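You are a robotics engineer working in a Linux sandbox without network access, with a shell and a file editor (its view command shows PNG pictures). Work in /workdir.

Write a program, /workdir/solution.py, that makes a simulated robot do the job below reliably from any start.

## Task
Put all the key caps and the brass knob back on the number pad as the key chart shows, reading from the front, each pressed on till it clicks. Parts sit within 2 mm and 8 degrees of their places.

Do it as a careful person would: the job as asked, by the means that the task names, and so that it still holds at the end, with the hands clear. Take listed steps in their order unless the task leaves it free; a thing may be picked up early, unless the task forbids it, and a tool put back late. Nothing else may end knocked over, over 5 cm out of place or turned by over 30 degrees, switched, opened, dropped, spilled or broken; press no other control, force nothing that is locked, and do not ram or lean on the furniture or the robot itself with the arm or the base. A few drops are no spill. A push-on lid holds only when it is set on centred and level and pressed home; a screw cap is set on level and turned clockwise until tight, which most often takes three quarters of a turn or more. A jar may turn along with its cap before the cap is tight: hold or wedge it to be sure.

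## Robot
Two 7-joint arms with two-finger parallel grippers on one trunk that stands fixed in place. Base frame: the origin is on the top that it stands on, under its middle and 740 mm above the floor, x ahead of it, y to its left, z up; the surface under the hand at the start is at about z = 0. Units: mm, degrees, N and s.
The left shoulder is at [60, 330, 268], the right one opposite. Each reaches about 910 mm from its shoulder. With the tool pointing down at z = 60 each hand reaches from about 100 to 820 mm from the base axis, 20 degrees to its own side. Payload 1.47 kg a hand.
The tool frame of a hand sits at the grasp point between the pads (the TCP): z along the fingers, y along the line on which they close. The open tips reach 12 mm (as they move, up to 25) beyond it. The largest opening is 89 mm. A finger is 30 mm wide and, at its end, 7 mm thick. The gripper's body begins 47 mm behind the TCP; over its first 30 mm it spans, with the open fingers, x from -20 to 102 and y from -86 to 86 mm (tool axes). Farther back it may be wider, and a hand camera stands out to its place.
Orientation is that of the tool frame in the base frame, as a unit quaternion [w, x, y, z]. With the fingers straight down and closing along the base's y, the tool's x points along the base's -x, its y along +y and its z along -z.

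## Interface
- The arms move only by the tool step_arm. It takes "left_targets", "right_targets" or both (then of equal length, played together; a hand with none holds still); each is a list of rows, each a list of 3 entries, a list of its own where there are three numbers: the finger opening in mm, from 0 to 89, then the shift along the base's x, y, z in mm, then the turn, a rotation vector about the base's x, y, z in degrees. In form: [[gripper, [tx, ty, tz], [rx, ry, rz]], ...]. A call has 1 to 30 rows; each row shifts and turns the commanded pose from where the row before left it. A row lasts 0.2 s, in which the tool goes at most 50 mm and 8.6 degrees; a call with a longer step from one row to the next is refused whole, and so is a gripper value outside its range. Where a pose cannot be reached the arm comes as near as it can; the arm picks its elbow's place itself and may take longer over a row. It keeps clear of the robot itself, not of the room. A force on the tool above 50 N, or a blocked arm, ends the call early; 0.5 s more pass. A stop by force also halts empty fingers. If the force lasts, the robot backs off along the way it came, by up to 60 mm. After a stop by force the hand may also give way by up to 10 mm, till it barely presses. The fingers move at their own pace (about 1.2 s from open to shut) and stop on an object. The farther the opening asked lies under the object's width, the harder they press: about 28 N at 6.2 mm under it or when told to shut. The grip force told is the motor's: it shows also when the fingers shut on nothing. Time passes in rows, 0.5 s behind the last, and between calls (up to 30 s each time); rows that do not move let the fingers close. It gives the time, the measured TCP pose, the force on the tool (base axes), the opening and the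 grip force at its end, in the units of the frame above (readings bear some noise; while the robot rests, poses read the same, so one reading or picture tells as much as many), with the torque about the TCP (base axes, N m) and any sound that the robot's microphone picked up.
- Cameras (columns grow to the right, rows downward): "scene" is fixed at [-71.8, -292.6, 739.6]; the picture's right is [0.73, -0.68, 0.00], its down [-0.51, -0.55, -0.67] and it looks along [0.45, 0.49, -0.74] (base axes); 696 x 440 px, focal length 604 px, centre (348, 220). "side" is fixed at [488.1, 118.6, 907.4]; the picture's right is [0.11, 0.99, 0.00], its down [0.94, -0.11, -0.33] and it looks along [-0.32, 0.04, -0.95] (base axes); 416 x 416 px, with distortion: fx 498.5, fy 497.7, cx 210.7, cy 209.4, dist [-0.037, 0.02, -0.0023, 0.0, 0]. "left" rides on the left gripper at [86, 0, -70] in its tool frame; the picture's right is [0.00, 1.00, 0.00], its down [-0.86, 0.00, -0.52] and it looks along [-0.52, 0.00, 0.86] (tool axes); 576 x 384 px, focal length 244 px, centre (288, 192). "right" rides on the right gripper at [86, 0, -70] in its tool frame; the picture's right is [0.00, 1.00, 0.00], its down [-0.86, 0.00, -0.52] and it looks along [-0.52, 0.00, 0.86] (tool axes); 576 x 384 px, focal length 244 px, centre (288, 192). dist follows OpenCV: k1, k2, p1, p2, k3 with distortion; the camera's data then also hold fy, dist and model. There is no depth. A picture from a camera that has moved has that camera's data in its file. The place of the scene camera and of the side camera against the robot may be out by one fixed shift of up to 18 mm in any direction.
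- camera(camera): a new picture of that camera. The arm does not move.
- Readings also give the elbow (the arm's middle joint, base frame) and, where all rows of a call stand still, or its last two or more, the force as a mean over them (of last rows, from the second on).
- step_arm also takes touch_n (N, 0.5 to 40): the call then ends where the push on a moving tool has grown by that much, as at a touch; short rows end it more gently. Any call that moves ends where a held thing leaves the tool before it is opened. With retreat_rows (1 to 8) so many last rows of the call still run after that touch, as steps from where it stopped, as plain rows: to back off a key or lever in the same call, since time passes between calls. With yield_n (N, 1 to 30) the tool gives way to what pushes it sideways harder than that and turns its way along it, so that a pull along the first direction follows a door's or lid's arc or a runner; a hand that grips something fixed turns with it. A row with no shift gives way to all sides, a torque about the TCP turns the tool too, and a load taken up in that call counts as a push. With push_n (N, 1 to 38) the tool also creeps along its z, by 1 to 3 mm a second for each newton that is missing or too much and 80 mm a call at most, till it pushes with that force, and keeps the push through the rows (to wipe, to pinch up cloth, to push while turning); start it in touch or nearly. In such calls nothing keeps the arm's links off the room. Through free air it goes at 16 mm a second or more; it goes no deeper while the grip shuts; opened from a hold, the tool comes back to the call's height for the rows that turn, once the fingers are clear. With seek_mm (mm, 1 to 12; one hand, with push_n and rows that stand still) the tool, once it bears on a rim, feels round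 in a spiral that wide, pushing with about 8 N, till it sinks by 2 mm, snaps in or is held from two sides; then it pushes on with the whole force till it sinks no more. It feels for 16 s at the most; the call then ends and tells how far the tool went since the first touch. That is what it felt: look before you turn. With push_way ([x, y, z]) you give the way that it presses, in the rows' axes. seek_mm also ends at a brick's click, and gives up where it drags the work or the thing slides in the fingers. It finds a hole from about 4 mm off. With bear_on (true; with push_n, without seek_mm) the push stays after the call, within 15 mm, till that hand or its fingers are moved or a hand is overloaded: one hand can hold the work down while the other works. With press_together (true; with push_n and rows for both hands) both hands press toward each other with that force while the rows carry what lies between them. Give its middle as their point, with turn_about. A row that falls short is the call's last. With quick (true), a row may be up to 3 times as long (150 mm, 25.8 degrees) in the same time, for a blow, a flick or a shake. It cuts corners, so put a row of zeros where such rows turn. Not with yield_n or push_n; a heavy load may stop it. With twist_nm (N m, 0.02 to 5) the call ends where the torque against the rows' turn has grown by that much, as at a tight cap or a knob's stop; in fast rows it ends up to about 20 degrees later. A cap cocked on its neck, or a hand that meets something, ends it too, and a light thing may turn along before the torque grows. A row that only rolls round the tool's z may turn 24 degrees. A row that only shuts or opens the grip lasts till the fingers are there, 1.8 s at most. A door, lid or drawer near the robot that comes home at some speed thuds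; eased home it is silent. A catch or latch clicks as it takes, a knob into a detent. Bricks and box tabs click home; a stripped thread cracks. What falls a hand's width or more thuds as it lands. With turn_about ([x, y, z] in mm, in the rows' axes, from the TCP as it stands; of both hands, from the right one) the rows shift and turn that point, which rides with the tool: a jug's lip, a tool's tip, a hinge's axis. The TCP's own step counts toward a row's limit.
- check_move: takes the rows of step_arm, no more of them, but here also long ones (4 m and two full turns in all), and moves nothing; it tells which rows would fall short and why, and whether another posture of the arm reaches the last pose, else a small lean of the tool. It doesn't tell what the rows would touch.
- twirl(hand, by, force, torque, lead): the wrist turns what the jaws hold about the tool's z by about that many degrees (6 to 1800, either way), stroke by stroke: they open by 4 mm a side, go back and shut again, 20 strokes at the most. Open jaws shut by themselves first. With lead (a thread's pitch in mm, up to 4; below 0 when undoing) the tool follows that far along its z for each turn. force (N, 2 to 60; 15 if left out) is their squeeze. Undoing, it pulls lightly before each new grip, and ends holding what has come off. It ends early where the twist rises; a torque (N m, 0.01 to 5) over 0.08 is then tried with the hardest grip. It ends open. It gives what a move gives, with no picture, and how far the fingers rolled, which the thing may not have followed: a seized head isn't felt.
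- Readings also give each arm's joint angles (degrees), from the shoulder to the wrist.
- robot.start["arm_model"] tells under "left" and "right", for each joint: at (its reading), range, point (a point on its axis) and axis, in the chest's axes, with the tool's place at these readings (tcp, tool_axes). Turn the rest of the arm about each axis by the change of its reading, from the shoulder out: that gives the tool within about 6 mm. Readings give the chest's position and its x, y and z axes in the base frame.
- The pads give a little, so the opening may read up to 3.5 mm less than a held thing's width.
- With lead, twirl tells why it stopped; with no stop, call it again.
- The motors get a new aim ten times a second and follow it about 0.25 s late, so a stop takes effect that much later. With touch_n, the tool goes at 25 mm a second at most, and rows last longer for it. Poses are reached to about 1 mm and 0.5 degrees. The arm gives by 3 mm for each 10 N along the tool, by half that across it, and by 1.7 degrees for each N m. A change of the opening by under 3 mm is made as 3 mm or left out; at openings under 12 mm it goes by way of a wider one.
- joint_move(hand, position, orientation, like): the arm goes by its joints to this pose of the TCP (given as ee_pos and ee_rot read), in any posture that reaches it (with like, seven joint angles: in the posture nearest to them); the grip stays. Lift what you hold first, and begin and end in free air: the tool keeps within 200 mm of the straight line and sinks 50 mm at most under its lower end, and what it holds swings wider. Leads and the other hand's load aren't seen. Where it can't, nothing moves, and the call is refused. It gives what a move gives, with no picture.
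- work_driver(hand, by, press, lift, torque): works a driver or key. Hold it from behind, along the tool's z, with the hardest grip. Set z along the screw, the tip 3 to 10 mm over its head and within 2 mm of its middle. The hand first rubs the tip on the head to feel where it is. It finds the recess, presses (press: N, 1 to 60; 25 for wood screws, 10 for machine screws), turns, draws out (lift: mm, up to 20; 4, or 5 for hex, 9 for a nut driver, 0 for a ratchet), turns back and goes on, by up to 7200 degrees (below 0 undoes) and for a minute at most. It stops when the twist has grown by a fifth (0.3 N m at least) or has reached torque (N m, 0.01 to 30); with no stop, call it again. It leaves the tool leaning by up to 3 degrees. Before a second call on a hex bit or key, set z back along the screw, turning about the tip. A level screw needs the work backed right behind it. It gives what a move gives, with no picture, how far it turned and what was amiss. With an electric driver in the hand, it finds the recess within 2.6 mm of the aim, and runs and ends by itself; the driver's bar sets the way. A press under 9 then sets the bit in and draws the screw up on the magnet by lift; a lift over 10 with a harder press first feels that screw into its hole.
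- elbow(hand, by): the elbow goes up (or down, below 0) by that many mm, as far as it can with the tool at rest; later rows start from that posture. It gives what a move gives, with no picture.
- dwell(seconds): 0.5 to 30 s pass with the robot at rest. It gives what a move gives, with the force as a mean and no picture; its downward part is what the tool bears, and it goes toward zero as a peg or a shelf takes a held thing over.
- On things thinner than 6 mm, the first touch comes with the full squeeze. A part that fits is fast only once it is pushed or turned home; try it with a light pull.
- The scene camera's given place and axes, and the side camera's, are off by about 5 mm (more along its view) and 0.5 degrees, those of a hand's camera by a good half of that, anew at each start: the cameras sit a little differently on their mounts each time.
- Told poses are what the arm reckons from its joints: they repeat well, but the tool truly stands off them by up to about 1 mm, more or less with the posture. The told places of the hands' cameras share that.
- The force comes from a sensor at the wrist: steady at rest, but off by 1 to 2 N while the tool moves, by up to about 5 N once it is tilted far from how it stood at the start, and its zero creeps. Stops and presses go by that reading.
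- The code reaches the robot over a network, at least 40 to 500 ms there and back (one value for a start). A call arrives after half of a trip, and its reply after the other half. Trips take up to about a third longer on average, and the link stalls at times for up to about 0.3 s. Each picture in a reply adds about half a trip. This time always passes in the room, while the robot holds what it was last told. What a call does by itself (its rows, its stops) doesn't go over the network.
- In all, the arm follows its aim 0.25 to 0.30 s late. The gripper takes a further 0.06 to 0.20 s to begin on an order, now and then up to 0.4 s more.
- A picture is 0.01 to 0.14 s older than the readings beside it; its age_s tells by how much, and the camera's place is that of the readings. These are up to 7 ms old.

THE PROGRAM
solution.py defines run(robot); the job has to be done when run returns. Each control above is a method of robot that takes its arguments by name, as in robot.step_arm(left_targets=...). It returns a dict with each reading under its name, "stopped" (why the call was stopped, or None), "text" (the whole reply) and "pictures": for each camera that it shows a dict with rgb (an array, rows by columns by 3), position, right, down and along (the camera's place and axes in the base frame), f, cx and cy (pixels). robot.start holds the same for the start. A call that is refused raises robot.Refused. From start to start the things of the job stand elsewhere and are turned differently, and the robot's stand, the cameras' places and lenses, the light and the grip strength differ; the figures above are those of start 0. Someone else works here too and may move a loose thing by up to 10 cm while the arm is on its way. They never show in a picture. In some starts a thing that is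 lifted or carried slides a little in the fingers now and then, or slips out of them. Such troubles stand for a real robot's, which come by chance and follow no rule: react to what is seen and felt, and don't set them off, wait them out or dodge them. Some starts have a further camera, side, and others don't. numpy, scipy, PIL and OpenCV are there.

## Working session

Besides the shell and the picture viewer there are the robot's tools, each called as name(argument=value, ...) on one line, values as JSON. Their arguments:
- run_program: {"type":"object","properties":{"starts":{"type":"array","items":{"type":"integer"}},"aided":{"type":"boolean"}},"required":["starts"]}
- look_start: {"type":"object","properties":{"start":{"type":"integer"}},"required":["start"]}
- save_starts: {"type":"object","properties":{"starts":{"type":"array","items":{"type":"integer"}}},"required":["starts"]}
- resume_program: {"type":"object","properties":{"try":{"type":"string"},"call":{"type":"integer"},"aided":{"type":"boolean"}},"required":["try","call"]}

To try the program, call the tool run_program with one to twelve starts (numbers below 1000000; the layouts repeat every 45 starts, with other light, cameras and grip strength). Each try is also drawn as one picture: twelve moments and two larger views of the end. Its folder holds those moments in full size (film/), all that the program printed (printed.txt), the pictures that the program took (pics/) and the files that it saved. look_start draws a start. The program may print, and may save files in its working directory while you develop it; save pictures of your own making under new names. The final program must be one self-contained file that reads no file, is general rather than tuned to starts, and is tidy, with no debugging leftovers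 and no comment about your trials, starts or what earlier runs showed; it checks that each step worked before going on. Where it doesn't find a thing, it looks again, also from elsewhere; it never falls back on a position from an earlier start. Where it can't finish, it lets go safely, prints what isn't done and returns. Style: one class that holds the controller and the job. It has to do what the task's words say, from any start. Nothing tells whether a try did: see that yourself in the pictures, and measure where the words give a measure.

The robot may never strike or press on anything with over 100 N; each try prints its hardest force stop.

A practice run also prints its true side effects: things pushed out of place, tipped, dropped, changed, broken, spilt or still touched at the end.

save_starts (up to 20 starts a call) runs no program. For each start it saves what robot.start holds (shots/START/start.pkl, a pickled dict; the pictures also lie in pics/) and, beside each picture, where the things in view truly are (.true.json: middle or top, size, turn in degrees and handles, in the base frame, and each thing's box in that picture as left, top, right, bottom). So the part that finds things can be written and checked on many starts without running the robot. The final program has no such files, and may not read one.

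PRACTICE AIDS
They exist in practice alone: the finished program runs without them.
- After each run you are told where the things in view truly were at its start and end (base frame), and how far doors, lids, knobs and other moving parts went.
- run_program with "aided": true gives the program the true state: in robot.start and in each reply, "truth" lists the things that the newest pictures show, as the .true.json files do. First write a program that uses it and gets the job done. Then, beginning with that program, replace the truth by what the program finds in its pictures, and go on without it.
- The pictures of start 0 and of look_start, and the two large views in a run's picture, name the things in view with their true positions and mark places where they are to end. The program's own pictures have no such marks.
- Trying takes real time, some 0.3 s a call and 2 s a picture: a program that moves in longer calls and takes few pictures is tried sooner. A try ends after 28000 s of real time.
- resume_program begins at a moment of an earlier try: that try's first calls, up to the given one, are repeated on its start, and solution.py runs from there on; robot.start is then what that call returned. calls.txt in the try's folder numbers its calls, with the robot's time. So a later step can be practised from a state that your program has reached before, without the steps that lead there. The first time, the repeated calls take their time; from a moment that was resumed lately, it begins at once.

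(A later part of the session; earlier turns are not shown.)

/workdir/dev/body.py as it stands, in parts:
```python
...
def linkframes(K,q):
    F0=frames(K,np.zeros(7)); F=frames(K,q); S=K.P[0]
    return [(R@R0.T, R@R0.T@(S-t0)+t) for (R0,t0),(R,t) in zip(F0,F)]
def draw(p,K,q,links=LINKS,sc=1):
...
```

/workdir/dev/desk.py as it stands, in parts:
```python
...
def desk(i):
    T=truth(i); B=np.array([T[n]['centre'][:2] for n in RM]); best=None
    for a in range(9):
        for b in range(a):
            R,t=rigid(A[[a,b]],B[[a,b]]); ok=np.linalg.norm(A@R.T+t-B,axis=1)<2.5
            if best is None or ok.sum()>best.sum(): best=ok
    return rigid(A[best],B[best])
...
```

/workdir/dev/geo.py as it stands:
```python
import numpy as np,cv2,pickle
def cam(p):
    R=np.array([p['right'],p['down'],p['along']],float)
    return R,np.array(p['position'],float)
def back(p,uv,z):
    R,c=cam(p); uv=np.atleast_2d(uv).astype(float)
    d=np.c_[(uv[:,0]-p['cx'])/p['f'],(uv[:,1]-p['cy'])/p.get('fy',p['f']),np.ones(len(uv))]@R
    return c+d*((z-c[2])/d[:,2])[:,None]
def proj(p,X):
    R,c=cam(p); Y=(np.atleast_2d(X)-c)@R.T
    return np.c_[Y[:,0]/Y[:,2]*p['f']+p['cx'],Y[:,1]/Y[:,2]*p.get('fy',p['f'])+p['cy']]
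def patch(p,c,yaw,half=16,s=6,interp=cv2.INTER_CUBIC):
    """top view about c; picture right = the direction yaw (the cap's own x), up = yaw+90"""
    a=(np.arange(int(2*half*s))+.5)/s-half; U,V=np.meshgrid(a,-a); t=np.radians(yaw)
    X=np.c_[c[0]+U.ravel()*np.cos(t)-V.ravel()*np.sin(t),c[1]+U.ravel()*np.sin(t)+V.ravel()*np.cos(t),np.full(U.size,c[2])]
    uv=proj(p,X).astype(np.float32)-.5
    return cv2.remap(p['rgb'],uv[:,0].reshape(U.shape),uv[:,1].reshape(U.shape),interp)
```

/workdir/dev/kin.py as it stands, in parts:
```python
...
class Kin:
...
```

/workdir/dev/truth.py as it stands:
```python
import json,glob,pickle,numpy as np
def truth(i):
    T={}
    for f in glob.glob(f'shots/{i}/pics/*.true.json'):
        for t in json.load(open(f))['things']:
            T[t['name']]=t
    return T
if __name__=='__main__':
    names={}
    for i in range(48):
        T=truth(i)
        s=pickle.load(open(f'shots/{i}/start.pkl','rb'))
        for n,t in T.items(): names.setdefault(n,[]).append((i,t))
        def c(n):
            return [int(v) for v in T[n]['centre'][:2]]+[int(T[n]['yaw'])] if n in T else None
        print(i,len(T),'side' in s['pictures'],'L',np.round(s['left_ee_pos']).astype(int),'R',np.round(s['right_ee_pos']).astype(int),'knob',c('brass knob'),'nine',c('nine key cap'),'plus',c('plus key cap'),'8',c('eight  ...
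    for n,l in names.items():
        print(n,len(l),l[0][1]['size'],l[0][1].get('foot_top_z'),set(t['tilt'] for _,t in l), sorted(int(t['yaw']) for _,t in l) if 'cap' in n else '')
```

View /workdir/dev/a.png

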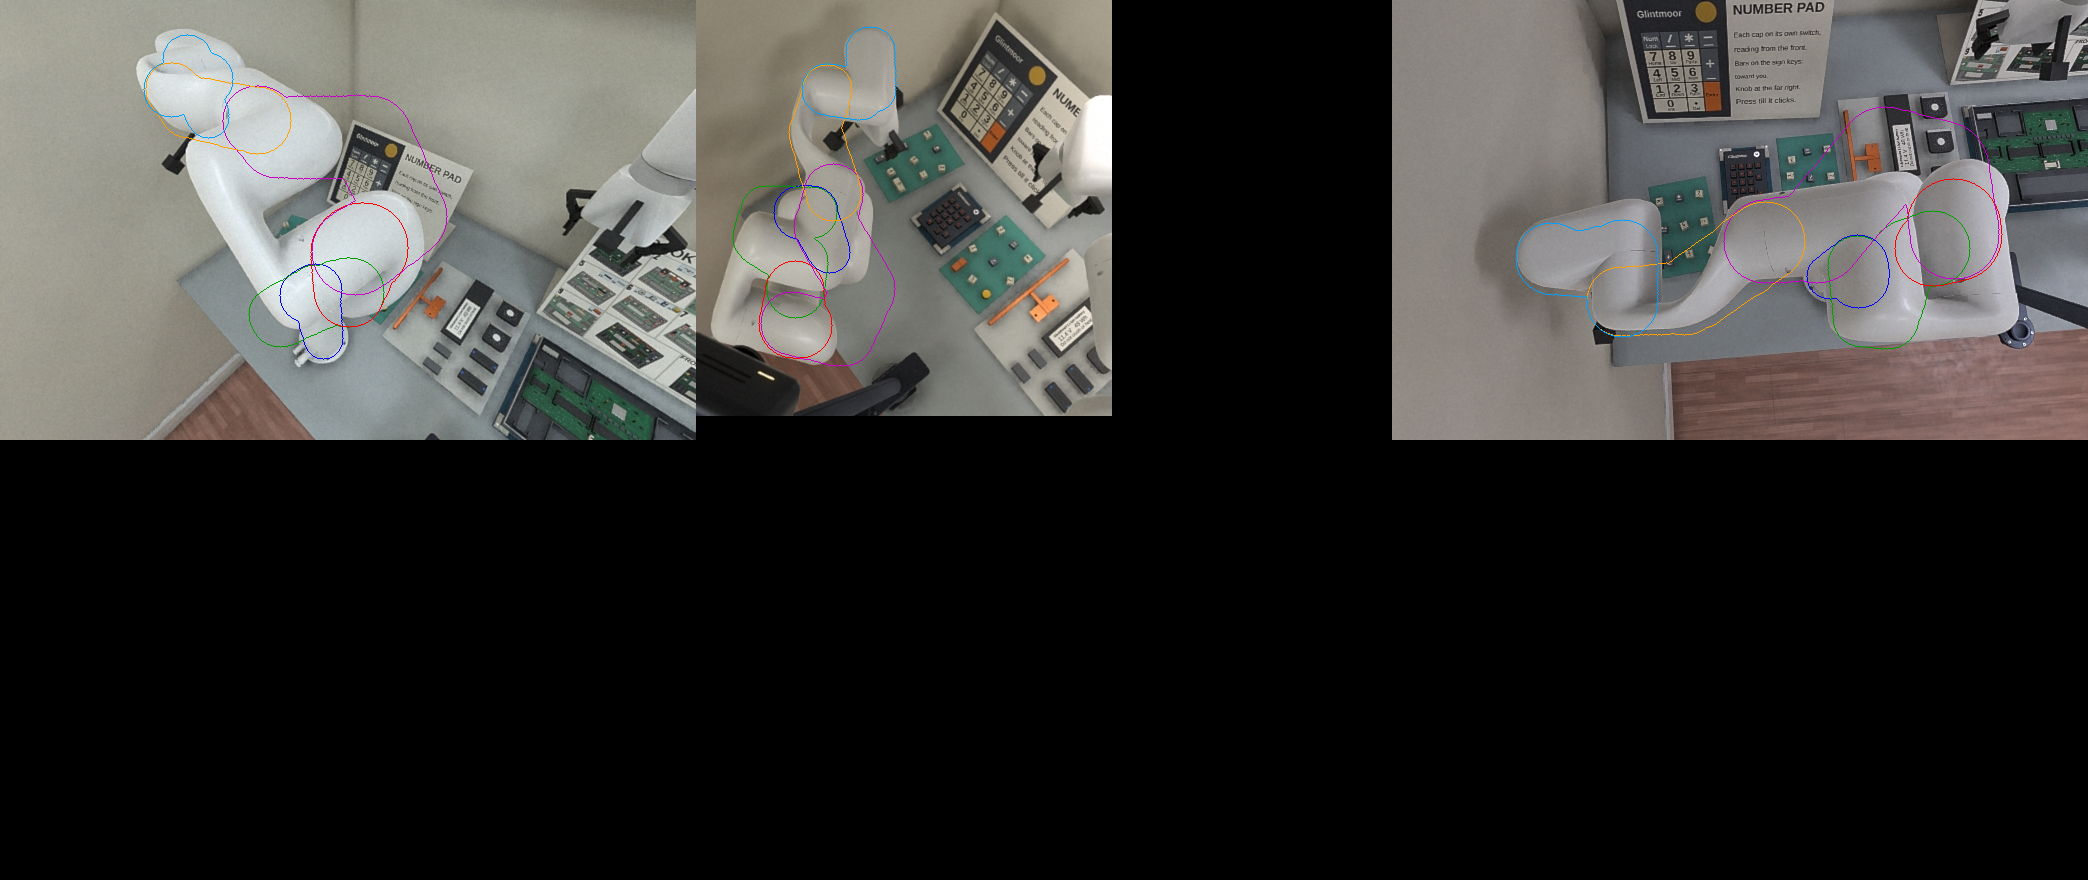

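```bash
cd /workdir && cat > dev/body2.py <<'E'
from body import *
LINKS=[(0,(0,0,-250),(0,0,-40),50),(0,(0,-18,0),(0,20,0),50),(1,(0,20,0),(0,65,0),48),(1,(0,65,0),(0,62,130),48),(1,(0,62,130),(0,0,150),48),(1,(0,0,130),(0,0,190),48),
 (2,(0,0,190),(52,0,293),48),(2,(52,-22,293),(52,20,293),48),(3,(52,20,293),(52,55,293),46),(3,(52,55,293),(-25,50,400),44),(3,(-25,50,400),(-25,0,410),44),(3,(-25,0,405),(-25,0,470),44),
 (4,(-25,0,470),(-25,48,560),38),(4,(-25,48,560),(-25,48,636),36),(5,(-25,40,636),(-25,-28,636),38),(5,(-25,0,636),(-101,0,690),38),(5,(-101,0,630),(-101,0,730),40)]
if __name__=='__main__':
    ims=[]
    for i,c,cr in [(11,'scene',(120,20,450,380)),(24,'side',(0,15,220,375)),(31,'scene',(110,90,650,450))]:
        s=pickle.load(open(f'shots/{i}/start.pkl','rb')); K=Kin(s,'left')
        im=draw(s['pictures'][c],K,K.at,LINKS,1.6); im=np.pad(im,((0,60),(0,0),(0,0))); x0,y0,x1,y1=(np.array(cr)*1.6).astype(int); ims.append(im[y0:y0+570,x0:x1])
    top=np.hstack(ims); ims=[]
    S=pickle.load(open('runs/006_start1/shots.pkl','rb')); K=Kin(pickle.load(open('shots/1/start.pkl','rb')),'left')
    for k in(0,2,5): ims.append(draw(S[k]['pictures']['scene'],K,S[k]['state']['left_joint angles'],LINKS)[:,:580])
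    bot=np.hstack(ims); w=min(top.shape[1],bot.shape[1])
    cv2.imwrite('dev/a.png',np.vstack([top[:,:w],bot[:,:w]]))
    K=Kin(pickle.load(open('shots/0/start.pkl','rb')),'left')
    from desk import desk
    R,t=desk(0)
    for q in ([54,-15,-17,156,-7,39,-175],[-27,40,84,131,-51,56,-134],[38,-19,0,148,0,50,-146],[36,-19,0,163,0,36,-148],[32,-17,5,157,2,39,-148]):
        L=linkframes(K,q); print(q,max((((L[j][0]@np.array(e)+L[j][1])[:2]-t)@R[:,1]+r,j) for j,a,b,r in LINKS for e in(a,b)))
E
PYTHONPATH=dev python3 dev/body2.py
```

```text
Traceback (most recent call last):
  File "/workdir/dev/body2.py", line 1, in <module>
    from body import *
  File "/workdir/dev/body.py", line 2, in <module>
    from geo import *
  File "/workdir/dev/geo.py", line 1, in <module>
    import numpy as np,cv2,pickle
ModuleNotFoundError: No module named 'cv2'
```

View /workdir/dev/a.png

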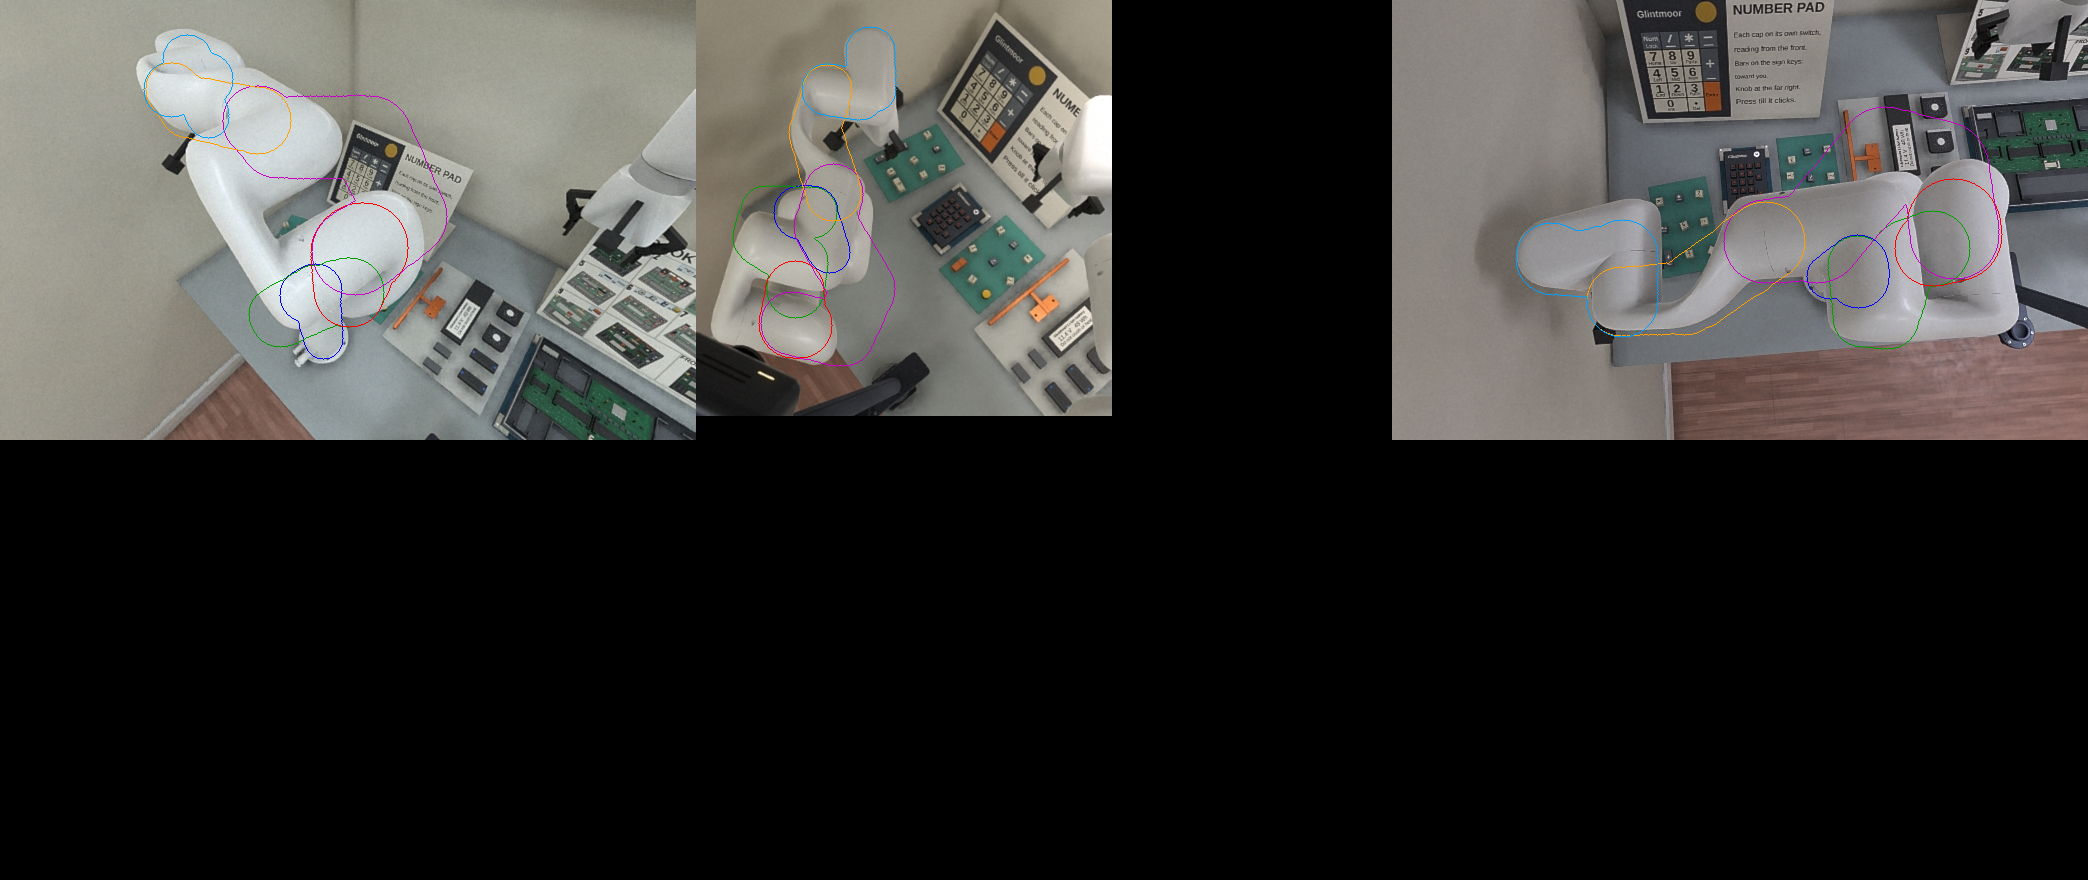

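```bash
cd /workdir && python3 dev/body2.py
```

```text
[54, -15, -17, 156, -7, 39, -175] (np.float64(501.09424687056634), 3)
[-27, 40, 84, 131, -51, 56, -134] (np.float64(523.5380168055126), 1)
[38, -19, 0, 148, 0, 50, -146] (np.float64(500.81776621732564), 1)
[36, -19, 0, 163, 0, 36, -148] (np.float64(500.65104368401296), 1)
[32, -17, 5, 157, 2, 39, -148] (np.float64(498.1747239045628), 1)
```

View /workdir/dev/a.png

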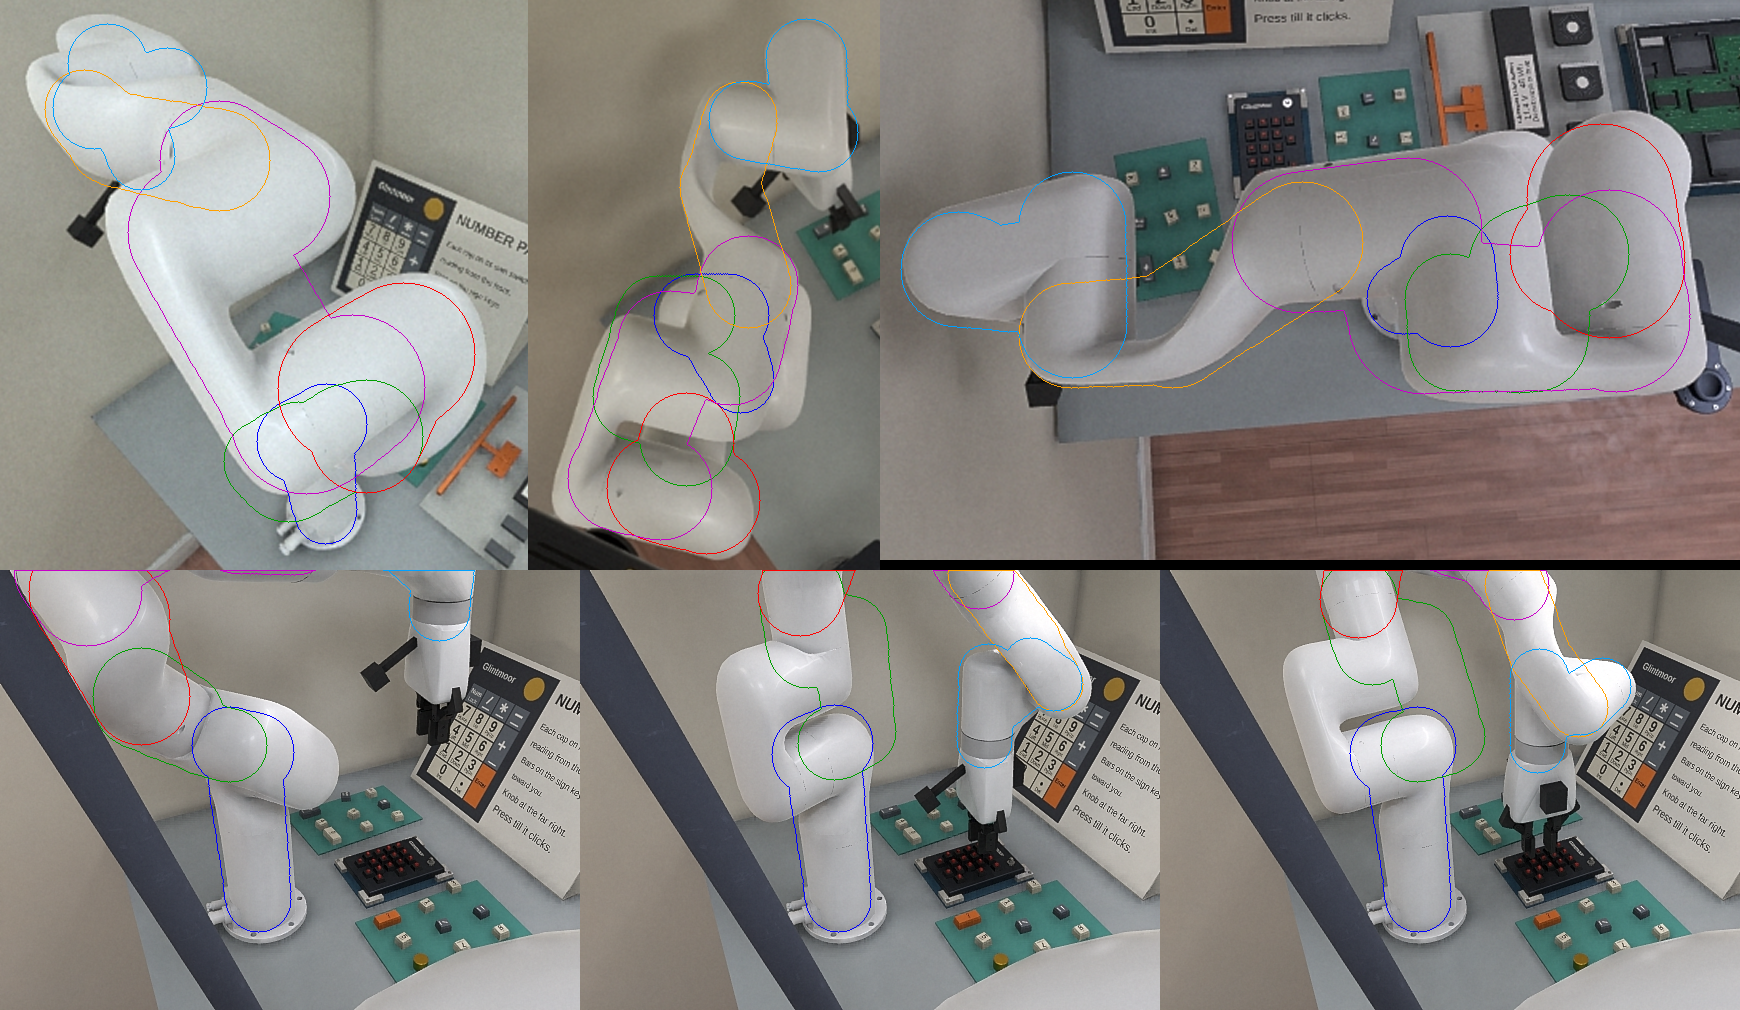

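```bash
cd /workdir && cat > dev/room.py <<'E'
import sys; sys.path.insert(0,'dev')
from geo import *
from desk import desk
def mat_points(p):
    im=cv2.GaussianBlur(p['rgb'].astype(np.float32),(0,0),1); r,g,b=im.transpose(2,0,1)
    m=(g>1.22*r+3)&(b>r+0.25*(g-r))&(g>b)
    m=cv2.morphologyEx(m.astype(np.uint8),cv2.MORPH_OPEN,np.ones((3,3)))
    n,l,st,_=cv2.connectedComponentsWithStats(m); out=[]
    for i in range(1,n):
        if st[i,4]<100: continue
        v,u=np.nonzero(l==i); W=back(p,np.c_[u,v]+.5,4)[:,:2].astype(np.float32)
        hull=cv2.convexHull(W)[:,0]
        if cv2.contourArea(hull)>3000: out.append(hull)
    return out
def sample(p,X,blur=0.8):
    im=np.log(cv2.GaussianBlur(p['rgb'].astype(np.float32),(0,0),blur)+8)
    uv=proj(p,X.reshape(-1,3)).astype(np.float32).reshape(*X.shape[:2],2)-.5
    return cv2.remap(im,uv[...,0],uv[...,1],cv2.INTER_LINEAR,borderValue=(np.nan,)*3)
def edge(p,pts,heading,span,reach,turn):
    best=[]
    for a in np.radians(heading+np.arange(-turn,turn+.1,1)):
        n=np.array([np.cos(a),np.sin(a)]); t=np.array([-n[1],n[0]]); s=pts@t; d=(pts@n).max()+np.arange(0,reach,2.)
        XY=d[:,None,None]*n+np.linspace(s.min()-span,s.max()+span,80)[None,:,None]*t
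        im=sample(p,np.dstack([XY,np.zeros(XY.shape[:2])]))
        g=im[4:]-im[:-4]; ok=np.isfinite(g[...,0]).sum(1)>20
        if not ok.any(): continue
        sc=np.zeros(len(g)); sc[ok]=np.linalg.norm(np.nanmedian(g[ok],1),axis=1)
        for i in range(1,len(sc)-1):
            if sc[i]>=sc[i-1] and sc[i]>sc[i+1]: best.append((sc[i],2*i+4,n,d[i+2]))
    top=max(b[0] for b in best); near=min(b[1] for b in best if b[0]>0.5*top)
    return max((b for b in best if b[1]<near+16),key=lambda b:b[0])
if __name__=='__main__':
    for i in range(48):
        s=pickle.load(open(f'shots/{i}/start.pkl','rb')); p=s['pictures']['left']; R,t=desk(i)
        H=mat_points(p); pts=np.vstack(H); left=max(H,key=lambda h:h[:,1].max())
        sc,g,n,d=edge(p,left,90,40,200,12); c=left.mean(0); q=c+n*(d-c@n)
        print(i,[int(cv2.contourArea(h)) for h in H],'wall %.2f gap %d desk y %.0f ang %.1f'%(sc,g,(q-t)@R[:,1],np.degrees(np.arcsin(n@R[:,0]))),end=' | ')
        sc,g,n,d=edge(p,pts,0,-30,150,16); c=pts.mean(0); q=c+n*(d-c@n)
        print('chart %.2f gap %d desk x %.0f ang %.1f'%(sc,g,(q-t)@R[:,0],np.degrees(np.arcsin(n@R[:,1]))))
    s=pickle.load(open('shots/1/start.pkl','rb')); p=s['pictures']['scene']
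    F=back(p,[[410,208],[563,327]],0); print(F,np.linalg.norm(F[0]-F[1]))
    for z in range(200,300,10):
        T=back(p,[[484,71],[675,153]],z); print(z,np.round(T[:,:2]-F[:,:2]).ravel(),np.linalg.norm(T[0]-T[1]).round())
E
python3 dev/room.py
```

```text
0 [28710, 19910] wall 0.66 gap 88 desk y 532 ang -1.3 | chart 0.63 gap 34 desk x 473 ang 3.3
1 [19280, 17447] wall 0.93 gap 86 desk y 532 ang -2.0 | chart 0.70 gap 62 desk x 527 ang 4.0
2 [28722, 28959] wall 1.00 gap 60 desk y 530 ang -1.5 | chart 0.48 gap 80 desk x 512 ang 6.5
3 [28014, 26929] wall 0.89 gap 82 desk y 529 ang -1.3 | chart 0.77 gap 80 desk x 522 ang 4.3
4 [17309, 9524] wall 0.91 gap 96 desk y 533 ang -2.5 | chart 0.72 gap 26 desk x 490 ang -3.5
5 [28648, 29131] wall 0.60 gap 80 desk y 533 ang -0.9 | chart 0.62 gap 68 desk x 506 ang 2.9
6 [5300, 12717] wall 1.18 gap 50 desk y 530 ang -0.9 | chart 0.57 gap 26 desk x 483 ang -3.1
7 [18505, 19568] wall 1.26 gap 96 desk y 536 ang -1.0 | chart 1.20 gap 40 desk x 514 ang 11.0
8 [28584, 28430] wall 1.08 gap 46 desk y 534 ang -1.4 | chart 0.53 gap 66 desk x 511 ang 6.4
9 [28949, 21292] wall 0.46 gap 74 desk y 538 ang 1.4 | chart 0.50 gap 102 desk x 512 ang 2.6
10 [26884, 23261] wall 1.09 gap 84 desk y 533 ang -0.9 | chart 0.68 gap 34 desk x 497 ang -3.1
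11 [29285, 29112] wall 0.51 gap 70 desk y 532 ang -1.6 | chart 0.51 gap 42 desk x 484 ang 2.6
12 [29566, 29535] wall 0.48 gap 82 desk y 525 ang -1.3 | chart 1.75 gap 78 desk x 521 ang 2.3
13 [25585, 21573] wall 0.62 gap 60 desk y 523 ang -1.6 | chart 0.64 gap 36 desk x 500 ang -4.4
14 [28528, 27831] wall 0.75 gap 92 desk y 531 ang 1.4 | chart 0.55 gap 38 desk x 484 ang 0.6
15 [28200, 26869] wall 0.94 gap 102 desk y 537 ang -1.0 | chart 0.49 gap 24 desk x 489 ang -5.0
16 [28674, 27605] wall 0.86 gap 58 desk y 532 ang 1.4 | chart 0.73 gap 54 desk x 505 ang -1.4
17 [28061, 26171] wall 1.14 gap 56 desk y 530 ang -2.1 | chart 0.75 gap 78 desk x 521 ang 3.1
18 [26265, 24974] wall 0.94 gap 96 desk y 528 ang 0.0 | chart 0.62 gap 34 desk x 497 ang -4.0
19 [30025, 28716] wall 0.50 gap 58 desk y 537 ang -1.7 | chart 0.55 gap 90 desk x 533 ang 2.7
20 [28429, 21593] wall 0.96 gap 84 desk y 531 ang -1.2 | chart 0.80 gap 50 desk x 487 ang 4.2
21 [24022, 29822] wall 0.97 gap 78 desk y 532 ang -0.9 | chart 0.67 gap 60 desk x 510 ang 2.9
22 [23411, 22911] wall 0.56 gap 86 desk y 537 ang -3.7 | chart 0.77 gap 44 desk x 509 ang 9.7
23 [27753, 24653] wall 0.83 gap 38 desk y 536 ang -0.9 | chart 0.50 gap 94 desk x 543 ang 3.9
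24 [29009, 29378] wall 0.45 gap 74 desk y 538 ang -0.0 | chart 0.45 gap 34 desk x 514 ang -1.0
25 [27908, 27780] wall 0.99 gap 114 desk y 532 ang -1.0 | chart 0.17 gap 6 desk x 479 ang -10.0
26 [17747, 18517] wall 0.52 gap 92 desk y 534 ang -2.6 | chart 0.73 gap 48 desk x 488 ang 3.6
27 [3664, 13870] wall 1.16 gap 76 desk y 539 ang -2.0 | chart 1.90 gap 48 desk x 522 ang -0.0
28 [29115, 28938] wall 0.63 gap 44 desk y 528 ang -1.3 | chart 0.51 gap 76 desk x 513 ang 3.3
29 [23024, 25862] wall 0.93 gap 100 desk y 532 ang -0.7 | chart 0.58 gap 38 desk x 480 ang 3.7
30 [28341, 28194] wall 0.74 gap 80 desk y 531 ang -1.6 | chart 0.80 gap 28 desk x 487 ang 4.6
31 [28799, 28670] wall 0.84 gap 102 desk y 537 ang -0.6 | chart 0.44 gap 52 desk x 507 ang -2.4
32 [29495, 19851] wall 1.13 gap 54 desk y 530 ang -1.1 | chart 0.85 gap 48 desk x 481 ang 5.1
33 [29158, 28224] wall 0.79 gap 90 desk y 530 ang -0.9 | chart 0.43 gap 74 desk x 514 ang 1.9
34 [21974, 24055] wall 0.91 gap 86 desk y 541 ang -2.3 | chart 0.69 gap 30 desk x 476 ang 2.3
35 [19942, 28584] wall 0.87 gap 72 desk y 534 ang -1.1 | chart 0.52 gap 76 desk x 506 ang 9.1
36 [11007, 8200] wall 0.92 gap 70 desk y 532 ang -2.5 | chart 0.67 gap 40 desk x 483 ang 3.5
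37 [29359, 22827] wall 0.41 gap 80 desk y 538 ang -1.3 | chart 0.64 gap 46 desk x 510 ang -4.7
38 [10272, 11411] wall 1.05 gap 100 desk y 535 ang -0.1 | chart 0.55 gap 50 desk x 499 ang 0.1
39 [26285, 21543] wall 0.56 gap 60 desk y 537 ang -3.8 | chart 0.64 gap 26 desk x 488 ang 8.8
40 [26556, 28163] wall 0.97 gap 50 desk y 531 ang -0.8 | chart 0.75 gap 52 desk x 500 ang -0.2
41 [6034, 8218] wall 1.51 gap 88 desk y 537 ang -3.1 | chart 1.85 gap 52 desk x 517 ang -5.9
42 [11769, 7759] wall 0.88 gap 58 desk y 533 ang 0.3 | chart 0.64 gap 36 desk x 481 ang 0.7
43 [21732, 27204] wall 1.04 gap 38 desk y 533 ang -1.0 | chart 0.69 gap 54 desk x 508 ang 1.0
44 [28908, 27642] wall 0.56 gap 112 desk y 534 ang -1.0 | chart 0.40 gap 82 desk x 534 ang 1.0
45 [16173, 21892] wall 1.05 gap 90 desk y 533 ang -1.2 | chart 0.65 gap 36 desk x 470 ang 4.2
46 [21188, 18995] wall 0.96 gap 86 desk y 532 ang -1.0 | chart 0.86 gap 64 desk x 524 ang 4.0
47 [28956, 18626] wall 0.57 gap 54 desk y 532 ang -0.4 | chart 0.75 gap 72 desk x 510 ang 5.4
[[435.67 591.67   0.  ]
 [497.81 189.14   0.  ]] 407.30241586145866
200 [253. 173. 257. 107.] 473.0
210 [235. 147. 238.  92.] 462.0
220 [218. 121. 219.  77.] 451.0
230 [200.  95. 200.  62.] 440.0
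240 [183.  69. 181.  47.] 429.0
250 [165.  43. 162.  32.] 418.0
260 [148.  17. 143.  17.] 407.0
270 [130.  -9. 124.   2.] 396.0
280 [113. -35. 105. -13.] 385.0
290 [ 95. -61.  85. -28.] 373.0
```

```bash
cd /workdir; ls; ls dev runs; cat dev/lib.py; cat dev/kin.py; cat dev/geo.py
```

```text
dev
pics
runs
shots
solution.py
start0
dev:
__pycache__
a.png
b.png
ba.py
body.py
body2.py
desk.py
edgefit.py
geo.py
hand.py
kin.py
lib.py
m0.png
m1.png
mont.py
room.py
stems.py
truth.py

runs:
002_start1
005_start0
006_start1
007_start0
008_start0
009_start0
import numpy as np, pickle, time
from scipy.spatial.transform import Rotation as Ro
DOWN=np.diag([-1.,1,-1])
def Rz(a): return Ro.from_euler('z',a,degrees=True).as_matrix()
def Ry(a): return Ro.from_euler('y',a,degrees=True).as_matrix()
def q2R(q): return Ro.from_quat([q[1],q[2],q[3],q[0]]).as_matrix()
class Ctl:
    def __init__(s,robot):
        s.r=robot; s.last=robot.start; s.log=[]
        s.pos={h:np.array(s.last[h+'_ee_pos']) for h in('left','right')}
        s.rot={h:q2R(s.last[h+'_ee_rot']) for h in('left','right')}
        s.grip={h:s.last[h+'_opening'] for h in('left','right')}
        s.shots=[]
    def go(s,h,p=None,R=None,grip=None,step=40,astep=8,hold=0,sync=False,**kw):
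        if sync: s.sync(h)
        p=s.pos[h] if p is None else np.array(p,float); R=s.rot[h] if R is None else R
        if grip is not None: s.grip[h]=grip
        d=p-s.pos[h]; rv=Ro.from_matrix(R@s.rot[h].T).as_rotvec(degrees=True)
        n=max(1,int(np.ceil(max(np.linalg.norm(d)/step,np.linalg.norm(rv)/astep))))
        rows=[[float(s.grip[h]),(d/n).tolist(),(rv/n).tolist()]]*n+[[float(s.grip[h]),[0,0,0],[0,0,0]]]*hold
        for i in range(0,len(rows),30):
            s.last=s.r.step_arm(**{h+'_targets':rows[i:i+30]},**kw)
            if s.last['stopped']: break
        s.pos[h]=p; s.rot[h]=R
        if s.last['stopped']: s.sync(h)
        s.say(h)
        return s.last
    def say(s,h):
        l=s.last
        e=Ro.from_matrix(q2R(l[h+'_ee_rot'])@s.rot[h].T).as_rotvec(degrees=True)
        extra=[x for x in l['text'].split('\n') if not x.startswith(('left_','right_','chest','t:'))]
        print('t',l['t'],h,'cmd',np.round(s.pos[h],1),'at',l[h+'_ee_pos'],'rot err',np.round(e,2),'F',l[h+'_wrist_force'],'op',l[h+'_opening'],l[h+'_grasp_force'],'stop',l['stopped'],extra, list(l.get('pictures',{})))
    def sync(s,h):
        s.pos[h]=np.array(s.last[h+'_ee_pos']); s.rot[h]=q2R(s.last[h+'_ee_rot'])
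    def snap(s,c,tag=''):
        r=s.r.camera(camera=c); s.last=r if 'left_ee_pos' in r else s.last
        r=dict(r); r['tag']=tag
        s.shots.append(r); return r['pictures'][c]
    def save(s,name='shots.pkl'):
        pickle.dump(s.shots,open(name,'wb'))
def R2q(R):
    x,y,z,w=Ro.from_matrix(R).as_quat(); return [float(w),float(x),float(y),float(z)]
def _say(s,h):
    l=s.last
    e=Ro.from_matrix(q2R(l[h+'_ee_rot'])@s.rot[h].T).as_rotvec(degrees=True)
    extra=[x[:230] for x in l['text'].split('\n') if not x.startswith(('left_','right_','chest','t:','left joints','right joints'))]
    print('t',l['t'],h[0],'cmd',np.round(s.pos[h],1),'at',l[h+'_ee_pos'],'F',l[h+'_wrist_force'],'op',l[h+'_opening'],l[h+'_grasp_force'],'q',[int(v) for v in l[h+'_joint angles']],extra or '')
    if 'out of reach' in l['text']: s.sync(h)
Ctl.say=_say
def _jm(s,h,p,R,like=None):
    kw={} if like is None else {'like':[float(v) for v in like]}
    try: s.last=s.r.joint_move(hand=h,position=[float(v) for v in p],orientation=R2q(R),**kw)
    except s.r.Refused as e:
        print('REFUSED',np.round(p),e); return False
    s.pos[h]=np.array(p,float); s.rot[h]=R; s.say(h); return True
Ctl.jm=_jm
def _chk(s,h,p,R=None):
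    R=s.rot[h] if R is None else R
    d=np.array(p,float)-s.pos[h]; rv=Ro.from_matrix(R@s.rot[h].T).as_rotvec(degrees=True)
    r=s.r.check_move(**{h+'_targets':[[float(s.grip[h]),d.tolist(),rv.tolist()]]})
    print('CHECK',p,r['text'][:400].replace('\n',' | ')); return r
Ctl.chk=_chk
def _snap(s,c,tag=''):
    r=dict(s.r.camera(camera=c)); r['tag']=tag; r['state']={k:v for k,v in s.last.items() if k not in('pictures','truth')}
    s.shots.append(r); return r['pictures'][c]
Ctl.snap=_snap
def posture(K,p,R,flip=False):
    az=np.degrees(np.arctan2(p[1]-K.P[0][1],p[0]-K.P[0][0]))*np.sign(K.A[0][2])
    seeds=[[az-j3,0,j3,140,(170*np.sign(-j3+.1) if flip else 0),(-35 if flip else 30),0] for j3 in(0,-30,30,-50,50)]
    q,ok=K.ik(np.array(p,float),R,seeds)
    m=np.minimum(q-K.lim[:,0],K.lim[:,1]-q).min(1); m=np.where(ok,np.minimum(m,20),-99)
    return q[m.argmax()]
np.set_printoptions(suppress=True,precision=2,linewidth=200)
def tr(rep,name):
    for t in rep.get('truth',[]):
        if t['name'].startswith(name): return t['centre'],t['yaw'],t['tilt'],t['foot_top_z']
import numpy as np,pickle
from scipy.spatial.transform import Rotation as Ro
class Kin:
    def __init__(s,start,h):
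        m=start['arm_model'][h]; A=np.array(start['chest axes']).T; o=np.array(start['chest position'])
        s.at=np.array(m['at']); s.lim=np.array(m['range'])
        s.P=np.array(m['point'])@A.T+o; ax=np.array(m['axis'])@A.T; s.A=ax/np.linalg.norm(ax,axis=1)[:,None]
        s.tcp=A@m['tcp']+o; s.R=Ro.from_matrix(A@np.array(m['tool_axes']).T).as_matrix()
    def fk(s,q):
        q=np.atleast_2d(q); n=len(q); R=np.tile(np.eye(3),(n,1,1)); t=np.zeros((n,3)); P=[];A=[];Rs=[];ts=[]
        for j in range(7):
            P.append(R@s.P[j]+t); A.append(R@s.A[j])
            Q=Ro.from_rotvec(np.radians(q[:,j]-s.at[j])[:,None]*s.A[j]).as_matrix()
            t=t+np.einsum('nij,nj->ni',R,s.P[j]-Q@s.P[j]); R=R@Q; Rs.append(R); ts.append(t)
        return R@s.tcp+t,R@s.R,np.stack(P,1),np.stack(A,1)
    def ik(s,p,Rt,q,fixed=2,it=40):
        q=np.array(np.atleast_2d(q),float)
        for _ in range(it):
            x,R,P,A=s.fk(q)
            e=np.c_[(p-x)/300,Ro.from_matrix(Rt@R.transpose(0,2,1)).as_rotvec()]
            J=np.concatenate([np.cross(A,x[:,None]-P)/300,A],2)
            if fixed is not None: J[:,fixed]=0
            d=np.einsum('nji,ni->nj',J,np.linalg.solve(J.transpose(0,2,1)@J+1e-4*np.eye(6),e[...,None])[...,0])
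            q+=np.degrees(d/np.maximum(1,np.abs(d).max(1)/0.4)[:,None])
        q[:,[0,2,4,6]]=(q[:,[0,2,4,6]]+180)%360-180
        return q,np.abs(e).max(1)<1e-3
if __name__=='__main__':
    from lib import *
    np.set_printoptions(suppress=True,precision=1,linewidth=150)
    st=pickle.load(open('shots/0/start.pkl','rb')); K=Kin(st,'left')
    x,R,P,A=K.fk(np.zeros(7)); print(x,R,P,A,sep='\n')
    for r in [125,150,180,220,260,300,400,500,560]:
        for seed in ([0,-20,0,130,0,60,0],[0,0,0,120,180,-50,0]):
            q,ok=K.ik([60+r,330,38],Rz(180)@DOWN,seed); print(r,q[0],ok[0])
import numpy as np,cv2,pickle
def cam(p):
    R=np.array([p['right'],p['down'],p['along']],float)
    return R,np.array(p['position'],float)
def back(p,uv,z):
    R,c=cam(p); uv=np.atleast_2d(uv).astype(float)
    d=np.c_[(uv[:,0]-p['cx'])/p['f'],(uv[:,1]-p['cy'])/p.get('fy',p['f']),np.ones(len(uv))]@R
    return c+d*((z-c[2])/d[:,2])[:,None]
def proj(p,X):
    R,c=cam(p); Y=(np.atleast_2d(X)-c)@R.T
    return np.c_[Y[:,0]/Y[:,2]*p['f']+p['cx'],Y[:,1]/Y[:,2]*p.get('fy',p['f'])+p['cy']]
def patch(p,c,yaw,half=16,s=6,interp=cv2.INTER_CUBIC):
    """top view about c; picture right = the direction yaw (the cap's own x), up = yaw+90"""
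    a=(np.arange(int(2*half*s))+.5)/s-half; U,V=np.meshgrid(a,-a); t=np.radians(yaw)
    X=np.c_[c[0]+U.ravel()*np.cos(t)-V.ravel()*np.sin(t),c[1]+U.ravel()*np.sin(t)+V.ravel()*np.cos(t),np.full(U.size,c[2])]
    uv=proj(p,X).astype(np.float32)-.5
    return cv2.remap(p['rgb'],uv[:,0].reshape(U.shape),uv[:,1].reshape(U.shape),interp)
```

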